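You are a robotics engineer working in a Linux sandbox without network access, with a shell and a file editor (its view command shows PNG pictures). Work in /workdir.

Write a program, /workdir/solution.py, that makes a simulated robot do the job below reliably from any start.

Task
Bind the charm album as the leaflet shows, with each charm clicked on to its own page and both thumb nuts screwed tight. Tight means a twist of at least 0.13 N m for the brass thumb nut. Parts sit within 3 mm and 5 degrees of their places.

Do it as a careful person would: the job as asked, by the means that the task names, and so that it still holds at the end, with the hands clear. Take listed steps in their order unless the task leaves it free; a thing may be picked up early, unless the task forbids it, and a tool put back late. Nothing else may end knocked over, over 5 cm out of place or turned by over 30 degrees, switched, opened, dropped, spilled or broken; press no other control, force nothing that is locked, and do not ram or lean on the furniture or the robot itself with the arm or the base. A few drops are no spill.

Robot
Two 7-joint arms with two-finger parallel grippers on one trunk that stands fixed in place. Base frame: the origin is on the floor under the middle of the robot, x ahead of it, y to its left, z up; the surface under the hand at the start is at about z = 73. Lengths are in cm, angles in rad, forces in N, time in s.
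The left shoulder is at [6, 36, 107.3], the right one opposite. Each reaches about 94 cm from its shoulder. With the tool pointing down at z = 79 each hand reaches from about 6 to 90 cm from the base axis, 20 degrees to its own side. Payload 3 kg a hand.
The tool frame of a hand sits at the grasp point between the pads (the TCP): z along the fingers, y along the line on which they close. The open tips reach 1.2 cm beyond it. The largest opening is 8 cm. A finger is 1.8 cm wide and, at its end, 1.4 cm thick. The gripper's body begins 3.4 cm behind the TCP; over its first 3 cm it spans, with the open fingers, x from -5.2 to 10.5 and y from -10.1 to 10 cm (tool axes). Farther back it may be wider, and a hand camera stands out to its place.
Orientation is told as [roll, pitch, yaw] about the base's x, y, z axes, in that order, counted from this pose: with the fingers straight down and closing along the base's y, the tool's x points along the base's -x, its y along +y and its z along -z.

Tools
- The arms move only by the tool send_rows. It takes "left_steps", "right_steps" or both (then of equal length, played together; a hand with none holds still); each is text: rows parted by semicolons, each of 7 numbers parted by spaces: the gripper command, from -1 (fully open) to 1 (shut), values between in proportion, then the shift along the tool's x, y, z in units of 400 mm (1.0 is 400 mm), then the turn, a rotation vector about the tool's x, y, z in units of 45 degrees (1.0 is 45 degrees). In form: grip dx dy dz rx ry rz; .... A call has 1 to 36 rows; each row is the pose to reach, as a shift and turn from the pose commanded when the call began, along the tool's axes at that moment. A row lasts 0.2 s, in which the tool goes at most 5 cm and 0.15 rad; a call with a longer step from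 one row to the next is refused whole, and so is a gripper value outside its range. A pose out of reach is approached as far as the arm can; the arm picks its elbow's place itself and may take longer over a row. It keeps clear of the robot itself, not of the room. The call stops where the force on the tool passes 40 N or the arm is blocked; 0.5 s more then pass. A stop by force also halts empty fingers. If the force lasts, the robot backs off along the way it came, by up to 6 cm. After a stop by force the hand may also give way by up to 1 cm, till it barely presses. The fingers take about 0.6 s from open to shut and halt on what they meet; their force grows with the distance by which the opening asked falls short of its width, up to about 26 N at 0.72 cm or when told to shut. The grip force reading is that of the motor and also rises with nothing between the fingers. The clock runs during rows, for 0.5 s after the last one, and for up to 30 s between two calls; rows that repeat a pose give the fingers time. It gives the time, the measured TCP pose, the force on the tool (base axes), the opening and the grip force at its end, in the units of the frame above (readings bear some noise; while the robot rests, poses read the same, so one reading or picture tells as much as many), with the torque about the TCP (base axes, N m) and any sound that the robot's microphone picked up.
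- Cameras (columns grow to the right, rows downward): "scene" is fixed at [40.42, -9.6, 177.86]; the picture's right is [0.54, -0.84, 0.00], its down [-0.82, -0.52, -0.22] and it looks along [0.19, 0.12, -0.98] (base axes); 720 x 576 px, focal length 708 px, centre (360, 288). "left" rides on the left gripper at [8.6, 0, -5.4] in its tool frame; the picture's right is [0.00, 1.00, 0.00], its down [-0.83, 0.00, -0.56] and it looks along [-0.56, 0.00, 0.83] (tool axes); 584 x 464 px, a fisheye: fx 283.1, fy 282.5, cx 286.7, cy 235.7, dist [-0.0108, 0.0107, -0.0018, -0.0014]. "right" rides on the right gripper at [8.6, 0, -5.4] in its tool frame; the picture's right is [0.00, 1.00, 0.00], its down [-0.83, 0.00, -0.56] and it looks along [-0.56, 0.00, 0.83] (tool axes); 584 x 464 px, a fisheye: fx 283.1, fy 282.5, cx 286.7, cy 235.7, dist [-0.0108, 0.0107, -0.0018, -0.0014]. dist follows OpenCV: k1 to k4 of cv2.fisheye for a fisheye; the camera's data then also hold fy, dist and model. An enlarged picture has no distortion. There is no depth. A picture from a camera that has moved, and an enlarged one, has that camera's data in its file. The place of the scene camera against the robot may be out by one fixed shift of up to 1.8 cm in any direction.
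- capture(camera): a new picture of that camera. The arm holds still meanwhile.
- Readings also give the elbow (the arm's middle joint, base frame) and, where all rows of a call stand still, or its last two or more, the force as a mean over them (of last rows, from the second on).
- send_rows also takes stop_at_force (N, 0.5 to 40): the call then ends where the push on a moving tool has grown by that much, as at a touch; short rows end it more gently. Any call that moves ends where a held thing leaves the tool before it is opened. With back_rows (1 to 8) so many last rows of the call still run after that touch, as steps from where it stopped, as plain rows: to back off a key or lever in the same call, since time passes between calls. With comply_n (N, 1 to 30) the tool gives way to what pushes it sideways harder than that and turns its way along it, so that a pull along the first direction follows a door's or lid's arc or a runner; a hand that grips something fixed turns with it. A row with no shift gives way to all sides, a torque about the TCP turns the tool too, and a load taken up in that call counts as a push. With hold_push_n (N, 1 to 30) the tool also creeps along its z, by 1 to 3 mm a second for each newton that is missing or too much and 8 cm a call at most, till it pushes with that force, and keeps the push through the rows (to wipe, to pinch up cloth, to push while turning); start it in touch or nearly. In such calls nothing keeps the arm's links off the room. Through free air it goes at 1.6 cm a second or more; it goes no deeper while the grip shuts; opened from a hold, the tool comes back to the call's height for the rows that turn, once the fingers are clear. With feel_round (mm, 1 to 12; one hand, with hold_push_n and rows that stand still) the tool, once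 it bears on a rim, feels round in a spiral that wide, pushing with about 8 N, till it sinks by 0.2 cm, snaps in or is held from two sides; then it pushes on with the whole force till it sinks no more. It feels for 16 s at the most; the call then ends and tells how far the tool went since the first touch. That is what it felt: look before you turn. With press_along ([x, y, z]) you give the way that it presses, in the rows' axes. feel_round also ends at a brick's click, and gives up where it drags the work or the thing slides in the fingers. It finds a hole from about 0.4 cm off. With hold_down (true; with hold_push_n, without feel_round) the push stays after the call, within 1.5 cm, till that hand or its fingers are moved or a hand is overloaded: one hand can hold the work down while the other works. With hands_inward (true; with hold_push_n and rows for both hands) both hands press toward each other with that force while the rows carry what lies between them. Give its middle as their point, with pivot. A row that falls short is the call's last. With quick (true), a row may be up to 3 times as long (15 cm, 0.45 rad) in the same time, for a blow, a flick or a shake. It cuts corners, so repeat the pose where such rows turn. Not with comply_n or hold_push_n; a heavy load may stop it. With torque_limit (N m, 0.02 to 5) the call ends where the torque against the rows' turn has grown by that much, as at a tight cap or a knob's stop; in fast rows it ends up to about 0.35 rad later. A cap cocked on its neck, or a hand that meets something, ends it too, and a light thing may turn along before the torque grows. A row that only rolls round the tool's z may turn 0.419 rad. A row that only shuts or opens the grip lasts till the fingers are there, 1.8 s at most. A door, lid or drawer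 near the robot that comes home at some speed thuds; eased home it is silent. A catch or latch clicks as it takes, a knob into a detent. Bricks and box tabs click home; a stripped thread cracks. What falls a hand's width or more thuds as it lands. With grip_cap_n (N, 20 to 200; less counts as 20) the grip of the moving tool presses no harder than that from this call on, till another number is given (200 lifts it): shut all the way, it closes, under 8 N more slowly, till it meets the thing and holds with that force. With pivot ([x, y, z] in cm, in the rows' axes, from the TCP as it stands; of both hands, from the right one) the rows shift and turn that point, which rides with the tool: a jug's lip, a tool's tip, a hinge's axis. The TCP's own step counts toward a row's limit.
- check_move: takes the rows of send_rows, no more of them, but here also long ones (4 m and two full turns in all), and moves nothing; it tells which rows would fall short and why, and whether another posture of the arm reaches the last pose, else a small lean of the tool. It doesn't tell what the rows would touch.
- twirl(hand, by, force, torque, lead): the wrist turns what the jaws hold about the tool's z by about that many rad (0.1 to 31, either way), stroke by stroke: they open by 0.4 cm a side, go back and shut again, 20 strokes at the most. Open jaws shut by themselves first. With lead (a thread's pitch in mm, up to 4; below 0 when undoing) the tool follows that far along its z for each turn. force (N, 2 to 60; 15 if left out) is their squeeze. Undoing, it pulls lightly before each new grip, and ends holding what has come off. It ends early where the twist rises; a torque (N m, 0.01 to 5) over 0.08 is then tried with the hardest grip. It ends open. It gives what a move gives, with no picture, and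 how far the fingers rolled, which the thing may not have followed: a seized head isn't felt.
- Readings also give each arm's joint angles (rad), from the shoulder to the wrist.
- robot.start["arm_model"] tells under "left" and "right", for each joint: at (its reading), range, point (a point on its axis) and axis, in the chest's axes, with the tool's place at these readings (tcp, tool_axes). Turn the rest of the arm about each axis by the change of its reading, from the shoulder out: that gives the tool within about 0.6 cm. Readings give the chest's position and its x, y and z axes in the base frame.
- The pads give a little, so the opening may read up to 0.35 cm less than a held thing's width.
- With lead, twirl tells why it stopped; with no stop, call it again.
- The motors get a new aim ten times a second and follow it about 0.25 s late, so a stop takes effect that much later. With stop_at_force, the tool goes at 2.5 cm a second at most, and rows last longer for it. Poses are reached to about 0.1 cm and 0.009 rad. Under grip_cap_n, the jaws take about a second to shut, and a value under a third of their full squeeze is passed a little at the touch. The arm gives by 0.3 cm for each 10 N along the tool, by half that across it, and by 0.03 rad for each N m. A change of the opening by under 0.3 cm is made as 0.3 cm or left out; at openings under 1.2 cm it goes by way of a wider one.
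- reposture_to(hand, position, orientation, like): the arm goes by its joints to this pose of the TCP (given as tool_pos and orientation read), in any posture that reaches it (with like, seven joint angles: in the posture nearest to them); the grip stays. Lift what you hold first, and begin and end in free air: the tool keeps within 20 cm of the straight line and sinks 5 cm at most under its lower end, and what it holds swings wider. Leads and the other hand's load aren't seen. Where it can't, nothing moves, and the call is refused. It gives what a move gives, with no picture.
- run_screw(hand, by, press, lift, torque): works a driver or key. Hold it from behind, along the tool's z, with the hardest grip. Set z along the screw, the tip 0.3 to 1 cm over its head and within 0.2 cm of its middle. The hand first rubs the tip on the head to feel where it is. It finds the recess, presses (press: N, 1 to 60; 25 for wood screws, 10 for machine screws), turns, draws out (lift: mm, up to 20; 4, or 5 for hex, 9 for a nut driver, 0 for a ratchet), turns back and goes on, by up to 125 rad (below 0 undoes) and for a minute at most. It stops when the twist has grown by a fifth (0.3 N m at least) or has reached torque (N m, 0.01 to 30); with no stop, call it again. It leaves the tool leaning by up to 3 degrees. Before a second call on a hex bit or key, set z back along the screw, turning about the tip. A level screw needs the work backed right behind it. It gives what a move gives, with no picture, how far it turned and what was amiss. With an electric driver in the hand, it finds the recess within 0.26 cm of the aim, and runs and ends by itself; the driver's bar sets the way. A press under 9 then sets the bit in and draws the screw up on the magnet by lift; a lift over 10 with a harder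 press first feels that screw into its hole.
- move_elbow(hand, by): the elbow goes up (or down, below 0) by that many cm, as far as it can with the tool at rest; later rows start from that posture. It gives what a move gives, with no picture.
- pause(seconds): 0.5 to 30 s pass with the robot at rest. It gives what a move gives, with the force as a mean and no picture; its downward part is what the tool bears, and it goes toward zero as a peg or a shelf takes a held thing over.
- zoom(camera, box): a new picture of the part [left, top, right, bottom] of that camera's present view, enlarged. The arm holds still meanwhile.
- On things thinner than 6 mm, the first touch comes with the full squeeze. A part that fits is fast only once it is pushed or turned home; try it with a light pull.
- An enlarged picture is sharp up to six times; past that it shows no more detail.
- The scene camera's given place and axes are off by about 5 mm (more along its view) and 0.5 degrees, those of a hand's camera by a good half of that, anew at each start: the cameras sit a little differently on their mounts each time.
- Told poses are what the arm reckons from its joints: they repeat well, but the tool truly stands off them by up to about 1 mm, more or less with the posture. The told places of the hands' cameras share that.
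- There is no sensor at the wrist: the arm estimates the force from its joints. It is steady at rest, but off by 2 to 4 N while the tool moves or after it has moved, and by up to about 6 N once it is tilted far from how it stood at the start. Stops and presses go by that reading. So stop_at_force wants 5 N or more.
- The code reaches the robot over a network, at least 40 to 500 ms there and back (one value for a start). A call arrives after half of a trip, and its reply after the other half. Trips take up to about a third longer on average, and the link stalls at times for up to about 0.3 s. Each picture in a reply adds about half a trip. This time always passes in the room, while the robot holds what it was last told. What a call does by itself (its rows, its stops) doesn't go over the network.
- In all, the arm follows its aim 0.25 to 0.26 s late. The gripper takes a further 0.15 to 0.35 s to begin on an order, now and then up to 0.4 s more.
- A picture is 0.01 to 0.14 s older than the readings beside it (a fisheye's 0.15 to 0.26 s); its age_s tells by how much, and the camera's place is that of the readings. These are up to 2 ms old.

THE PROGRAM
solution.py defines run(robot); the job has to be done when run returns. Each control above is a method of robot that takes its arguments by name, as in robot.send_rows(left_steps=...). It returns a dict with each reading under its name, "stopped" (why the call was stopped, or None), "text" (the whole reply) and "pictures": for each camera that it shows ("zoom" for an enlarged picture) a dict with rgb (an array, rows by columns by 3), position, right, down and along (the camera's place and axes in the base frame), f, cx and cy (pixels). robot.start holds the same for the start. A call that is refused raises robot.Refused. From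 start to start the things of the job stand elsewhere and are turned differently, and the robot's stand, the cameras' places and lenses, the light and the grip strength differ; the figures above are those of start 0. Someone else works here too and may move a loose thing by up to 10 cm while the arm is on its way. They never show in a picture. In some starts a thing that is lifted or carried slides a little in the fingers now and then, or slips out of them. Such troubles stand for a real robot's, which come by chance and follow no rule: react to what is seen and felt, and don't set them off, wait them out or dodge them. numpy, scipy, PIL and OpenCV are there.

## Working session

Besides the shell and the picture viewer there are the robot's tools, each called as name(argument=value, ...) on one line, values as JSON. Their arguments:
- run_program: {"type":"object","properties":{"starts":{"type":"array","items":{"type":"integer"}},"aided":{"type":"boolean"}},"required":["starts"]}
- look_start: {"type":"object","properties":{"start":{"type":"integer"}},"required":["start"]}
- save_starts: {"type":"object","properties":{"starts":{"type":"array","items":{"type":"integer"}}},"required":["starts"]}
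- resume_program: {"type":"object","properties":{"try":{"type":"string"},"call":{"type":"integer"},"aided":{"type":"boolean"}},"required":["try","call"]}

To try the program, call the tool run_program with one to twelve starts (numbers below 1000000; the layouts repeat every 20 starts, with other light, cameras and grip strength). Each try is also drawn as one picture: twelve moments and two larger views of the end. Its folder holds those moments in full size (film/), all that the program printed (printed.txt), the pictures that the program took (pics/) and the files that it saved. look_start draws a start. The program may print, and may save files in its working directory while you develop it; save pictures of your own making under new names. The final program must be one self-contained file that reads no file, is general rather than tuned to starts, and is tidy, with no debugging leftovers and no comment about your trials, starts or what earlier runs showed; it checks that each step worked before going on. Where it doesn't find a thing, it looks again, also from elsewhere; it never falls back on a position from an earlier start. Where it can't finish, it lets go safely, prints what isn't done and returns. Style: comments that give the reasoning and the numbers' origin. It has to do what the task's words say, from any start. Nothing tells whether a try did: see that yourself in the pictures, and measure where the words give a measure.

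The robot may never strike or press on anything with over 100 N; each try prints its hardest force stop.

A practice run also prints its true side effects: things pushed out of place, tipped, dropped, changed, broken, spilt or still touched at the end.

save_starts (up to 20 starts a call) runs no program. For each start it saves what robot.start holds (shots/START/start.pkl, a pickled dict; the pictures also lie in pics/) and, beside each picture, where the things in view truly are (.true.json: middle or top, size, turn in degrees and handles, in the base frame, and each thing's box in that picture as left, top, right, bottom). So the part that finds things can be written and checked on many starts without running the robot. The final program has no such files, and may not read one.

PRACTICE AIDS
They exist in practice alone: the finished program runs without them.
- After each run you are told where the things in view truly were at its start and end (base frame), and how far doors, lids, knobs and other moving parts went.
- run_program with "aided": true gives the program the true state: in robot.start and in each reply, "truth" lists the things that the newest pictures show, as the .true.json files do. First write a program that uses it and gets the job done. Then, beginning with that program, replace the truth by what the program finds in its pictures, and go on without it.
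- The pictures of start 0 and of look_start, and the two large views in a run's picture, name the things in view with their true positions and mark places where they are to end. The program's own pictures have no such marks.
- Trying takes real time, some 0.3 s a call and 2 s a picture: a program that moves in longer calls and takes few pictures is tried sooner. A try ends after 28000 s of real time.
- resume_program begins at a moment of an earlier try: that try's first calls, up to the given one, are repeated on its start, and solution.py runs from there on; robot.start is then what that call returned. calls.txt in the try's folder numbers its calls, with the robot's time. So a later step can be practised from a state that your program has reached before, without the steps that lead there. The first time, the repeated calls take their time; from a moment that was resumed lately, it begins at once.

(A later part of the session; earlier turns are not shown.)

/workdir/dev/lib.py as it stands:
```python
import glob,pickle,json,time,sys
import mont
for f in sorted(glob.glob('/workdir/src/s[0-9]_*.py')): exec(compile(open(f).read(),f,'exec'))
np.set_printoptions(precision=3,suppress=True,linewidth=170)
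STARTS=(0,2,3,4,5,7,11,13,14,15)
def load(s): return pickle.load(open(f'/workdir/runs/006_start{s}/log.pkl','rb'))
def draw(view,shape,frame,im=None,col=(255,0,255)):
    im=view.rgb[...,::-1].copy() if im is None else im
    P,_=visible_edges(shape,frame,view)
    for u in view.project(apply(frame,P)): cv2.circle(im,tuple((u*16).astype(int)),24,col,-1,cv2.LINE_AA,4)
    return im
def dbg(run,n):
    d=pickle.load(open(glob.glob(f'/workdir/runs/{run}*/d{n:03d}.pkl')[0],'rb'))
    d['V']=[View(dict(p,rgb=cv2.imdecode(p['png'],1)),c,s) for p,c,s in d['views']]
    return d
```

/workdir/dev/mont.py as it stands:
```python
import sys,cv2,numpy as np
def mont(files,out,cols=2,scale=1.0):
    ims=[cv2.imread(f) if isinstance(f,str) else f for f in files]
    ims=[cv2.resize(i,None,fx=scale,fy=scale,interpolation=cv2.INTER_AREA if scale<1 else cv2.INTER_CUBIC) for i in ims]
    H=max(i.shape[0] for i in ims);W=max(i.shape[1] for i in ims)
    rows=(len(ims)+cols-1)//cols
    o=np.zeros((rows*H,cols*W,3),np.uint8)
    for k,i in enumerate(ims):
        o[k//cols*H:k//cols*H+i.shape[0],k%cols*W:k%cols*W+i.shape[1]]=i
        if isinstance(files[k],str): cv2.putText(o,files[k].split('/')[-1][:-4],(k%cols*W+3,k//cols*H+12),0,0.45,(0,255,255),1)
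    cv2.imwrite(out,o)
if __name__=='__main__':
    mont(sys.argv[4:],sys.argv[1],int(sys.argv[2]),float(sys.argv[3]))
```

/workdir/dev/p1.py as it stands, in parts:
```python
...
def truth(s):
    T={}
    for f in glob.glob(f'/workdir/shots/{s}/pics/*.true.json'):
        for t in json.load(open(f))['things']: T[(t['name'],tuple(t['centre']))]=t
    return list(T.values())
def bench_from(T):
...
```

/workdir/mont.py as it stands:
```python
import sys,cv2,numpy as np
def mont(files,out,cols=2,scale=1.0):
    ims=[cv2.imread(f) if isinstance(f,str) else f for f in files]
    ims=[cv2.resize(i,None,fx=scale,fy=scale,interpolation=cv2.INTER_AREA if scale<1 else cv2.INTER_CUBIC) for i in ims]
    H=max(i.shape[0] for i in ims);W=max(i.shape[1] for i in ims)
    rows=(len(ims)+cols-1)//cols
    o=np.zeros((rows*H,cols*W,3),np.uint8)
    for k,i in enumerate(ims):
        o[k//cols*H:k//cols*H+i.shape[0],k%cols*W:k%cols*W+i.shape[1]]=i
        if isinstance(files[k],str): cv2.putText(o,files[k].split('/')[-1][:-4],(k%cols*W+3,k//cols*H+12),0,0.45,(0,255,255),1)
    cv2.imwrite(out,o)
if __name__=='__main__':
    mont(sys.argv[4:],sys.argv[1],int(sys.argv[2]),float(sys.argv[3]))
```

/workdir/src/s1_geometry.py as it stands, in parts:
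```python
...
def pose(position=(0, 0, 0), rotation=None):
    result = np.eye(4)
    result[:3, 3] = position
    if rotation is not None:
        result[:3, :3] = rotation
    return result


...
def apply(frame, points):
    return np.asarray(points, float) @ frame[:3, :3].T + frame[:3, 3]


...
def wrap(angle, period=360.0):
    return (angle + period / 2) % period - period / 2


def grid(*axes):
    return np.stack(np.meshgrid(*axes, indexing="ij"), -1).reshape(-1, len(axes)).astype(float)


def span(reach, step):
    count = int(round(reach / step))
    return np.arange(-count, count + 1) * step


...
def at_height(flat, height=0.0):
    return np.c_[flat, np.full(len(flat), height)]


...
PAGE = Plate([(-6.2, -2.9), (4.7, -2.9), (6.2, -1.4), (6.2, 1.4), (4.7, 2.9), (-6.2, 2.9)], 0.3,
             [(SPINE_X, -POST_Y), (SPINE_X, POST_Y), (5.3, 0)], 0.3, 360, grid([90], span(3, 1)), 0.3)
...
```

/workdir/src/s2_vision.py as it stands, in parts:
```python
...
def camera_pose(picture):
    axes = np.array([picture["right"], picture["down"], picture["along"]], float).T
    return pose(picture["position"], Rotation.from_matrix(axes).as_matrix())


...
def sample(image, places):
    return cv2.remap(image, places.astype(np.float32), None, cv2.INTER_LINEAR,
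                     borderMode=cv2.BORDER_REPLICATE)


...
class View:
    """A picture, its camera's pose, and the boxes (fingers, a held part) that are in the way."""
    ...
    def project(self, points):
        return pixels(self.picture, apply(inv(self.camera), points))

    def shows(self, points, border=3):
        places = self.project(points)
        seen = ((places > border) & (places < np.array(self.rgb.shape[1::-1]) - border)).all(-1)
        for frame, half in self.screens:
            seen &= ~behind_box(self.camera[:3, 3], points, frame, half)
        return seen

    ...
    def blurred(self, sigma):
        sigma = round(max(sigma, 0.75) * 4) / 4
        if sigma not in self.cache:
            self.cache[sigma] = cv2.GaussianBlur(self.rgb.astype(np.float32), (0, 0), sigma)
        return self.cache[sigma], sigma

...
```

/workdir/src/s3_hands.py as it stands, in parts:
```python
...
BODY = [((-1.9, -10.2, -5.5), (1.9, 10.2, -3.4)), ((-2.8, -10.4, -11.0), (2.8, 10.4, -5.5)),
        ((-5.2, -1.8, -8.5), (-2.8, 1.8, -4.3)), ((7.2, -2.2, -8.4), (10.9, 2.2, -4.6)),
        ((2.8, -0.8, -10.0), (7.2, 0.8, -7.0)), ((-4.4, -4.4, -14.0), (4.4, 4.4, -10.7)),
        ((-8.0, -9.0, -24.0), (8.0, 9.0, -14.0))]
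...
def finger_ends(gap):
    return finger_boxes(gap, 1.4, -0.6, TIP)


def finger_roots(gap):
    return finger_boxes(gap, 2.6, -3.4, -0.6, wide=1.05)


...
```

View /workdir/v/a.png

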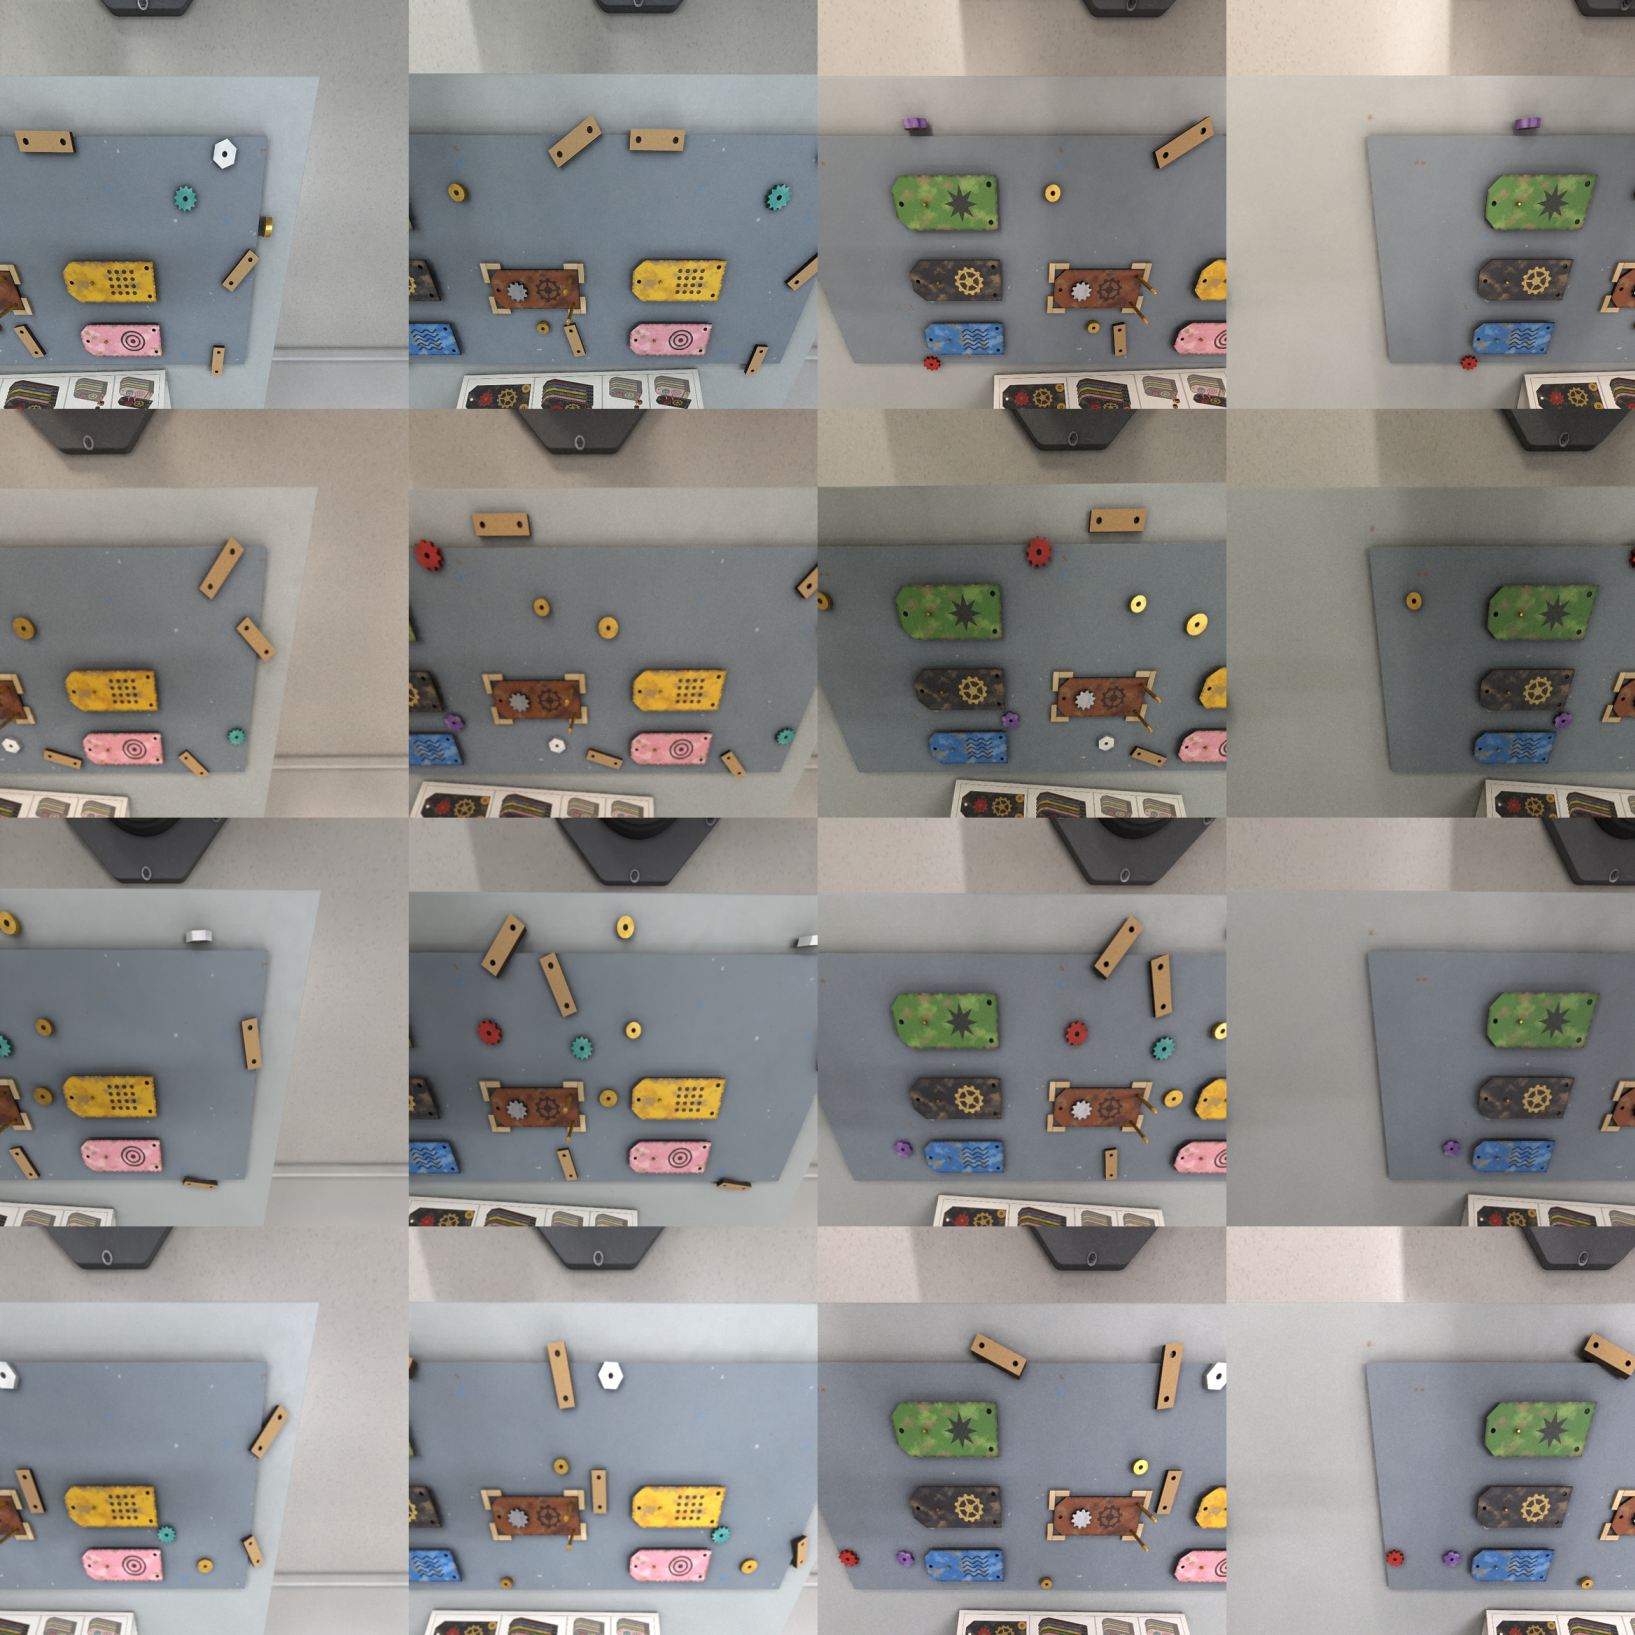

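```bash
cd /workdir/dev && cat > m0.py <<'E'
from lib import *
from p1 import truth,bench_from
M=pickle.load(open('mounts.pkl','rb'))
def views(s,tag,told=False):
    L=load(s); out=[]
    for l in L[1:]:
        if l['tag']==tag:
            t0,m=M[s,l['h']]; t=camera_pose(l['pic'])@inv(t0)
            boxes=np.array(finger_ends(8)+finger_roots(8)+BODY[:2])
            v=View(l['pic'],t@(t0 if told else m),[(t@pose((a+b)/2),(b-a)/2+.08) for a,b in boxes]); v.l=l; out.append(v)
    return out
E
cat > k1.py <<'E'
from m0 import *
import collections
C=collections.defaultdict(list)
for s in STARTS:
    b=bench_from(truth(s))
    for v in views(s,'tile'):
        G=apply(b.board,grid(span(39,1),np.arange(-17,13),[-.6])); G=G[v.shows(G)]
        im=v.blurred(1)[0]; ref=np.median(sample(im,v.project(G)[None])[0],0); C['ref'].append(np.r_[ref[0]/ref[1],ref[2]/ref[1],ref[1]/100])
        G=apply(b.board,grid(span(39,1),[-20,-21],[-1.7])); G=G[v.shows(G)]; c=np.median(sample(im,v.project(G)[None])[0],0)/ref; C['table'].append(c)
        for p in b.parts:
            if p.tilt: continue
            sh=p.shape; P=apply(p.frame,at_height(sh.points[sh.on_rim]*(.8 if sh is PAGE else .62),sh.thick/2))
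            if v.shows(P).all(): C[p.name].append(np.median(sample(im,v.project(P)[None])[0],0)/ref)
for k,c in C.items():
    c=np.array(c)
    if k=='ref': print(k,c.min(0),c.max(0)); continue
    L=np.log(c); x=L[:,0]-L[:,1]; y=(L[:,0]+L[:,1])/2-L[:,2]; h=np.degrees(np.arctan2(y,x)); h=h[0]+wrap(h-h[0]); sat=np.hypot(x,y)
    print(k.ljust(22),len(c),'hue',np.percentile(h,[0,50,100]).round(),'sat',np.percentile(sat,[0,50,100]).round(2),'lum',np.percentile(c.mean(1),[0,50,100]).round(2),'med',np.median(c,0).round(2))
E
python3 k1.py; python3 - <<'E'
from lib import *
ims=[]
for s in range(20):
    st=pickle.load(open(f'/workdir/shots/{s}/start.pkl','rb')); im=st['pictures']['scene']['rgb']
    ims.append(cv2.resize(im,(400,320),interpolation=cv2.INTER_AREA))
cv2.imwrite('../v/a.png',np.vstack([np.hstack(ims[i:i+5]) for i in range(0,20,5)])[...,::-1])
E
```

```text
ref [0.909 0.92  0.891] [1.059 1.14  1.543]
table                  40 hue [34. 60. 69.] sat [0.02 0.08 0.12] lum [1.27 1.36 1.54] med [1.42 1.36 1.3 ]
spine strip            85 hue [61. 63. 65.] sat [0.5  0.57 0.61] lum [0.97 1.16 1.33] med [1.5  1.17 0.81]
yellow tag page        20 hue [75. 77. 78.] sat [1.03 1.26 1.38] lum [1.   1.15 1.29] med [1.71 1.28 0.44]
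pink tag page          20 hue [21. 25. 27.] sat [0.37 0.43 0.45] lum [1.39 1.47 1.53] med [1.85 1.26 1.28]
gold ring charm        23 hue [72. 74. 90.] sat [0.39 1.01 1.12] lum [0.76 1.19 1.92] med [1.69 1.29 0.56]
purple flower charm    20 hue [-39. -36. -32.] sat [0.42 0.45 0.48] lum [0.72 0.94 1.13] med [1.01 0.71 1.11]
white hexagon charm    17 hue [-70.  51.  70.] sat [0.02 0.08 0.11] lum [1.65 1.86 2.01] med [1.96 1.85 1.81]
blue tag page          20 hue [-130. -126. -124.] sat [0.54 0.58 0.67] lum [0.9  0.93 0.99] med [0.65 0.92 1.25]
green tag page         20 hue [109. 113. 115.] sat [0.45 0.5  0.56] lum [0.75 0.85 0.93] med [0.88 1.04 0.62]
black album cover      20 hue [37. 45. 50.] sat [0.11 0.14 0.15] lum [0.48 0.56 0.61] med [0.61 0.54 0.52]
red cog charm          19 hue [32. 33. 34.] sat [1.23 1.37 1.43] lum [0.62 0.71 0.82] med [1.37 0.43 0.36]
brass thumb nut        17 hue [72. 74. 89.] sat [0.25 0.99 1.12] lum [0.81 1.04 2.08] med [1.52 1.13 0.48]
teal sun charm         15 hue [-162. -161. -158.] sat [0.56 0.59 0.63] lum [0.92 1.03 1.1 ] med [0.72 1.24 1.14]
```

View /workdir/v/a.png

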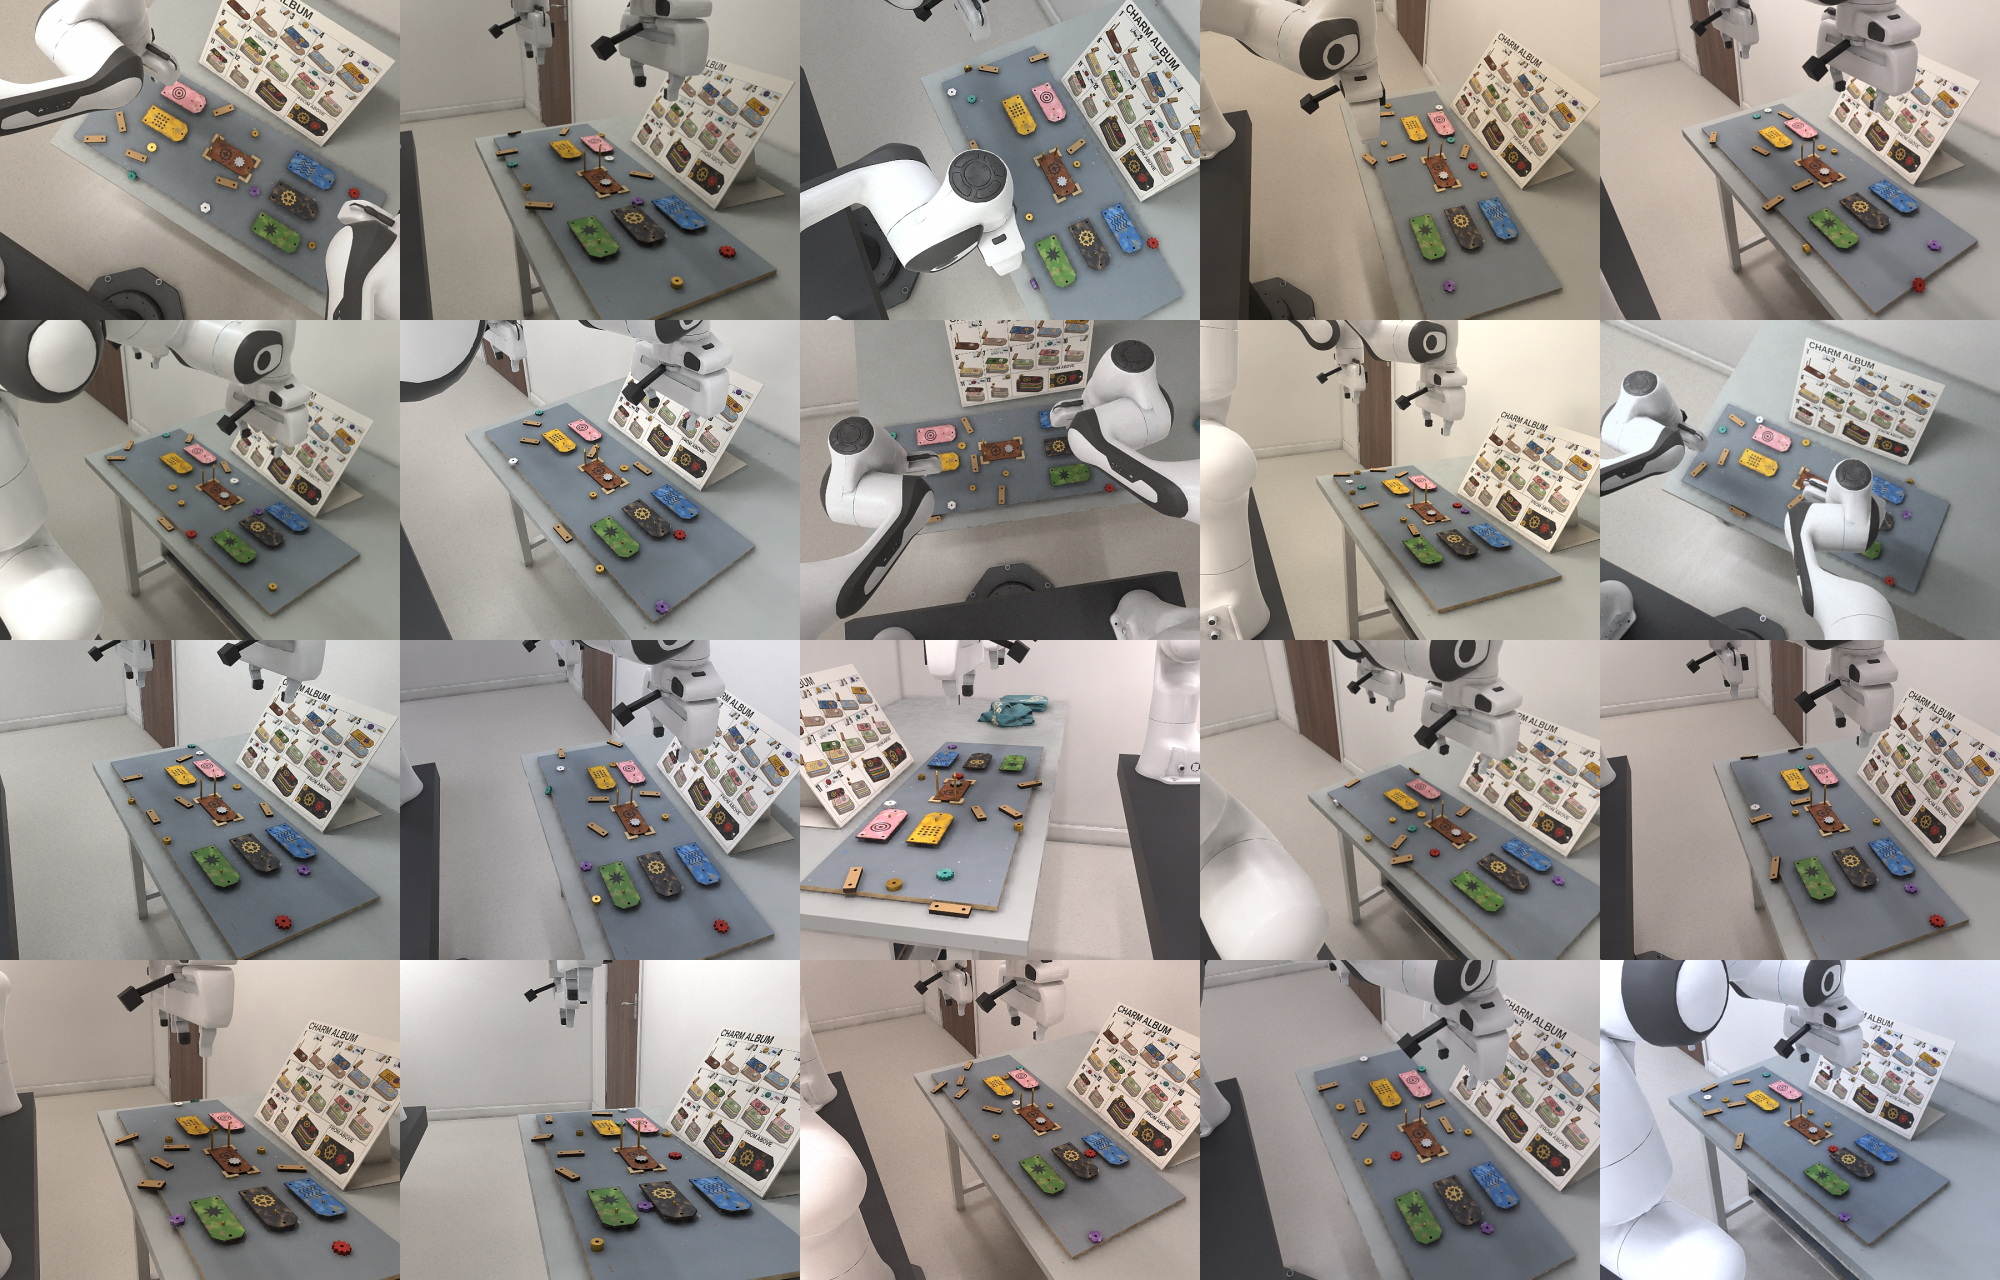

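```bash
cd /workdir/dev && cat g2.py; sed -n 1,40p c6.py; python3 - <<'E'
from lib import *
L=load(13); ims=[l['pic']['rgb'] for l in L[1:] if l['tag']=='wide']; L=load(3); ims+=[l['pic']['rgb'] for l in L[1:] if l['tag']=='wide'][:1]
cv2.imwrite('../v/a.png',np.hstack(ims)[...,::-1])
E
```

```text
from vis0 import *
import mont
np.set_printoptions(precision=3,suppress=True,linewidth=200)
L=pickle.load(open('../runs/005_start10/log.pkl','rb'))
cal=np.load('g1.npy')[:6]
def tri(obs,cal):
    A=0;b=0
    for i,u,v in obs:
        p=L[i]['pic'];T=camT(p)@tw(cal);d=T[:3,:3]@[(u-p['cx'])/p['f'],(v-p['cy'])/p['f'],1];d/=np.linalg.norm(d);M=np.eye(3)-np.outer(d,d);A=A+M;b=b+M@T[:3,3]
    return np.linalg.solve(A,b)
f=lambda i,u,v,c,r:(i,(u-409*c)/.7,(v-409*r)/.7)
S={'red':[f(0,212,198.5,0,0),f(1,625,210,1,0)],'purple':[f(2,1031,198,2,0),f(3,1442,209,3,0)],'nut':[f(12,211,614,0,1),f(13,627,631,1,1)],'gold':[f(27,1010,654,2,1),f(28,1421,648,3,1)],'white':[f(29,198.5,1060,0,2),f(30,608,1063,1,2)],'teal':[f(31,1016,1058,2,2),f(32,1430,1064,3,2)]}
ims=[]
for n,o in S.items():
    c=cal if L[o[0][0]]['h']=='right' else 0*cal
    P=tri(o,c); pic=L[o[0][0]]['pic']; T=camT(pic)@tw(c)
    g=(np.arange(450)-224.5)/150; X,Y=np.meshgrid(g,-g)
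    im=samp(pic['rgb'],proj(pic,T,P+np.c_[X.ravel(),Y.ravel(),0*X.ravel()]).reshape(450,450,2))[...,::-1].copy()
    for r in (.25,.9,1.0,1.1,1.3): cv2.circle(im,(224*16+8,224*16+8),int(r*150*16),(0,0,0),1,cv2.LINE_AA,4)
    ims.append(im); print(n,P)
mont.mont(ims,'../v/a.png',3)
from lib import *
L=pickle.load(open('../runs/007_start10/log.pkl','rb'))
h='right'; st=L[0]['start']
told=inv(pose(st[h+'_tool_pos'],Rotation.from_euler('xyz',st[h+'_orientation']).as_matrix())@DOWN)@camera_pose(st['pictures'][h])
Pd=[l for l in L if l['tag']=='pad']; C=[l for l in L if l['tag']=='b'][:3]
V=[View(l['pic'],told) for l in Pd]
pads=Pads(Pd[0]['gap'])
F,sh=locate(pads,V,[pose(p) for p in grid(*[span(1.2,.4)]*3)],grid(*[span(.25,.05)]*3),np.array([1,1,1,.01,.01,.01]),.05,4)
m=inv(F)@told
F0=pose([55,-18,75.15])@turn('z',-90)
tools=[camera_pose(l['pic'])@inv(told) for l in C]
W=[View(l['pic'],t@m) for l,t in zip(C,tools)]
P,sh2=locate(PAGE,W,[F0@turn('z',a) for a in (-1,0,1)],grid(*[span(.6,.1)]*3),LEVEL*[1,1,5,1,1,1])
P=pose(P[:3,3])@turn('z',heading(P))
m,P,sh3=fit_mount(m,pads,[(v,np.eye(4)) for v in V],P,list(zip(W,tools)))
print(sh,sh2,sh3,P[:3,3],heading(P),untwist(inv(told)@m)*[1,1,1,57.3,57.3,57.3])
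for l in L:
    if l['tag'] in('a','b','c'):
        v=View(l['pic'],camera_pose(l['pic'])@inv(told)@m)
        F,sh=refine(PAGE,[v],P,LEVEL*[1,1,5,1,1,1],REACHES)
        print(l['tag'],untwist(F@inv(pose([0,0,0],F0[:3,:3])))*[1,1,1,57.3,57.3,57.3],round(sh,2))
J=[l for l in L if l['tag']=='jig']
A0=pose([66,2,74.7])@turn('z',-90)
ims=[]
for l in J:
    v=View(l['pic'],camera_pose(l['pic'])@inv(told)@m)
    F,sh=refine(Posts(0),[v],A0,LEVEL*[1,1,5,1,1,1],REACHES)
    print('jig',untwist(F@inv(pose([0,0,0],F0[:3,:3])))*[1,1,1,57.3,57.3,57.3],round(sh,2))
    ims.append(draw(v,Posts(0),F))
mont.mont(ims,'/workdir/v/jig.png',3,0.8)
```

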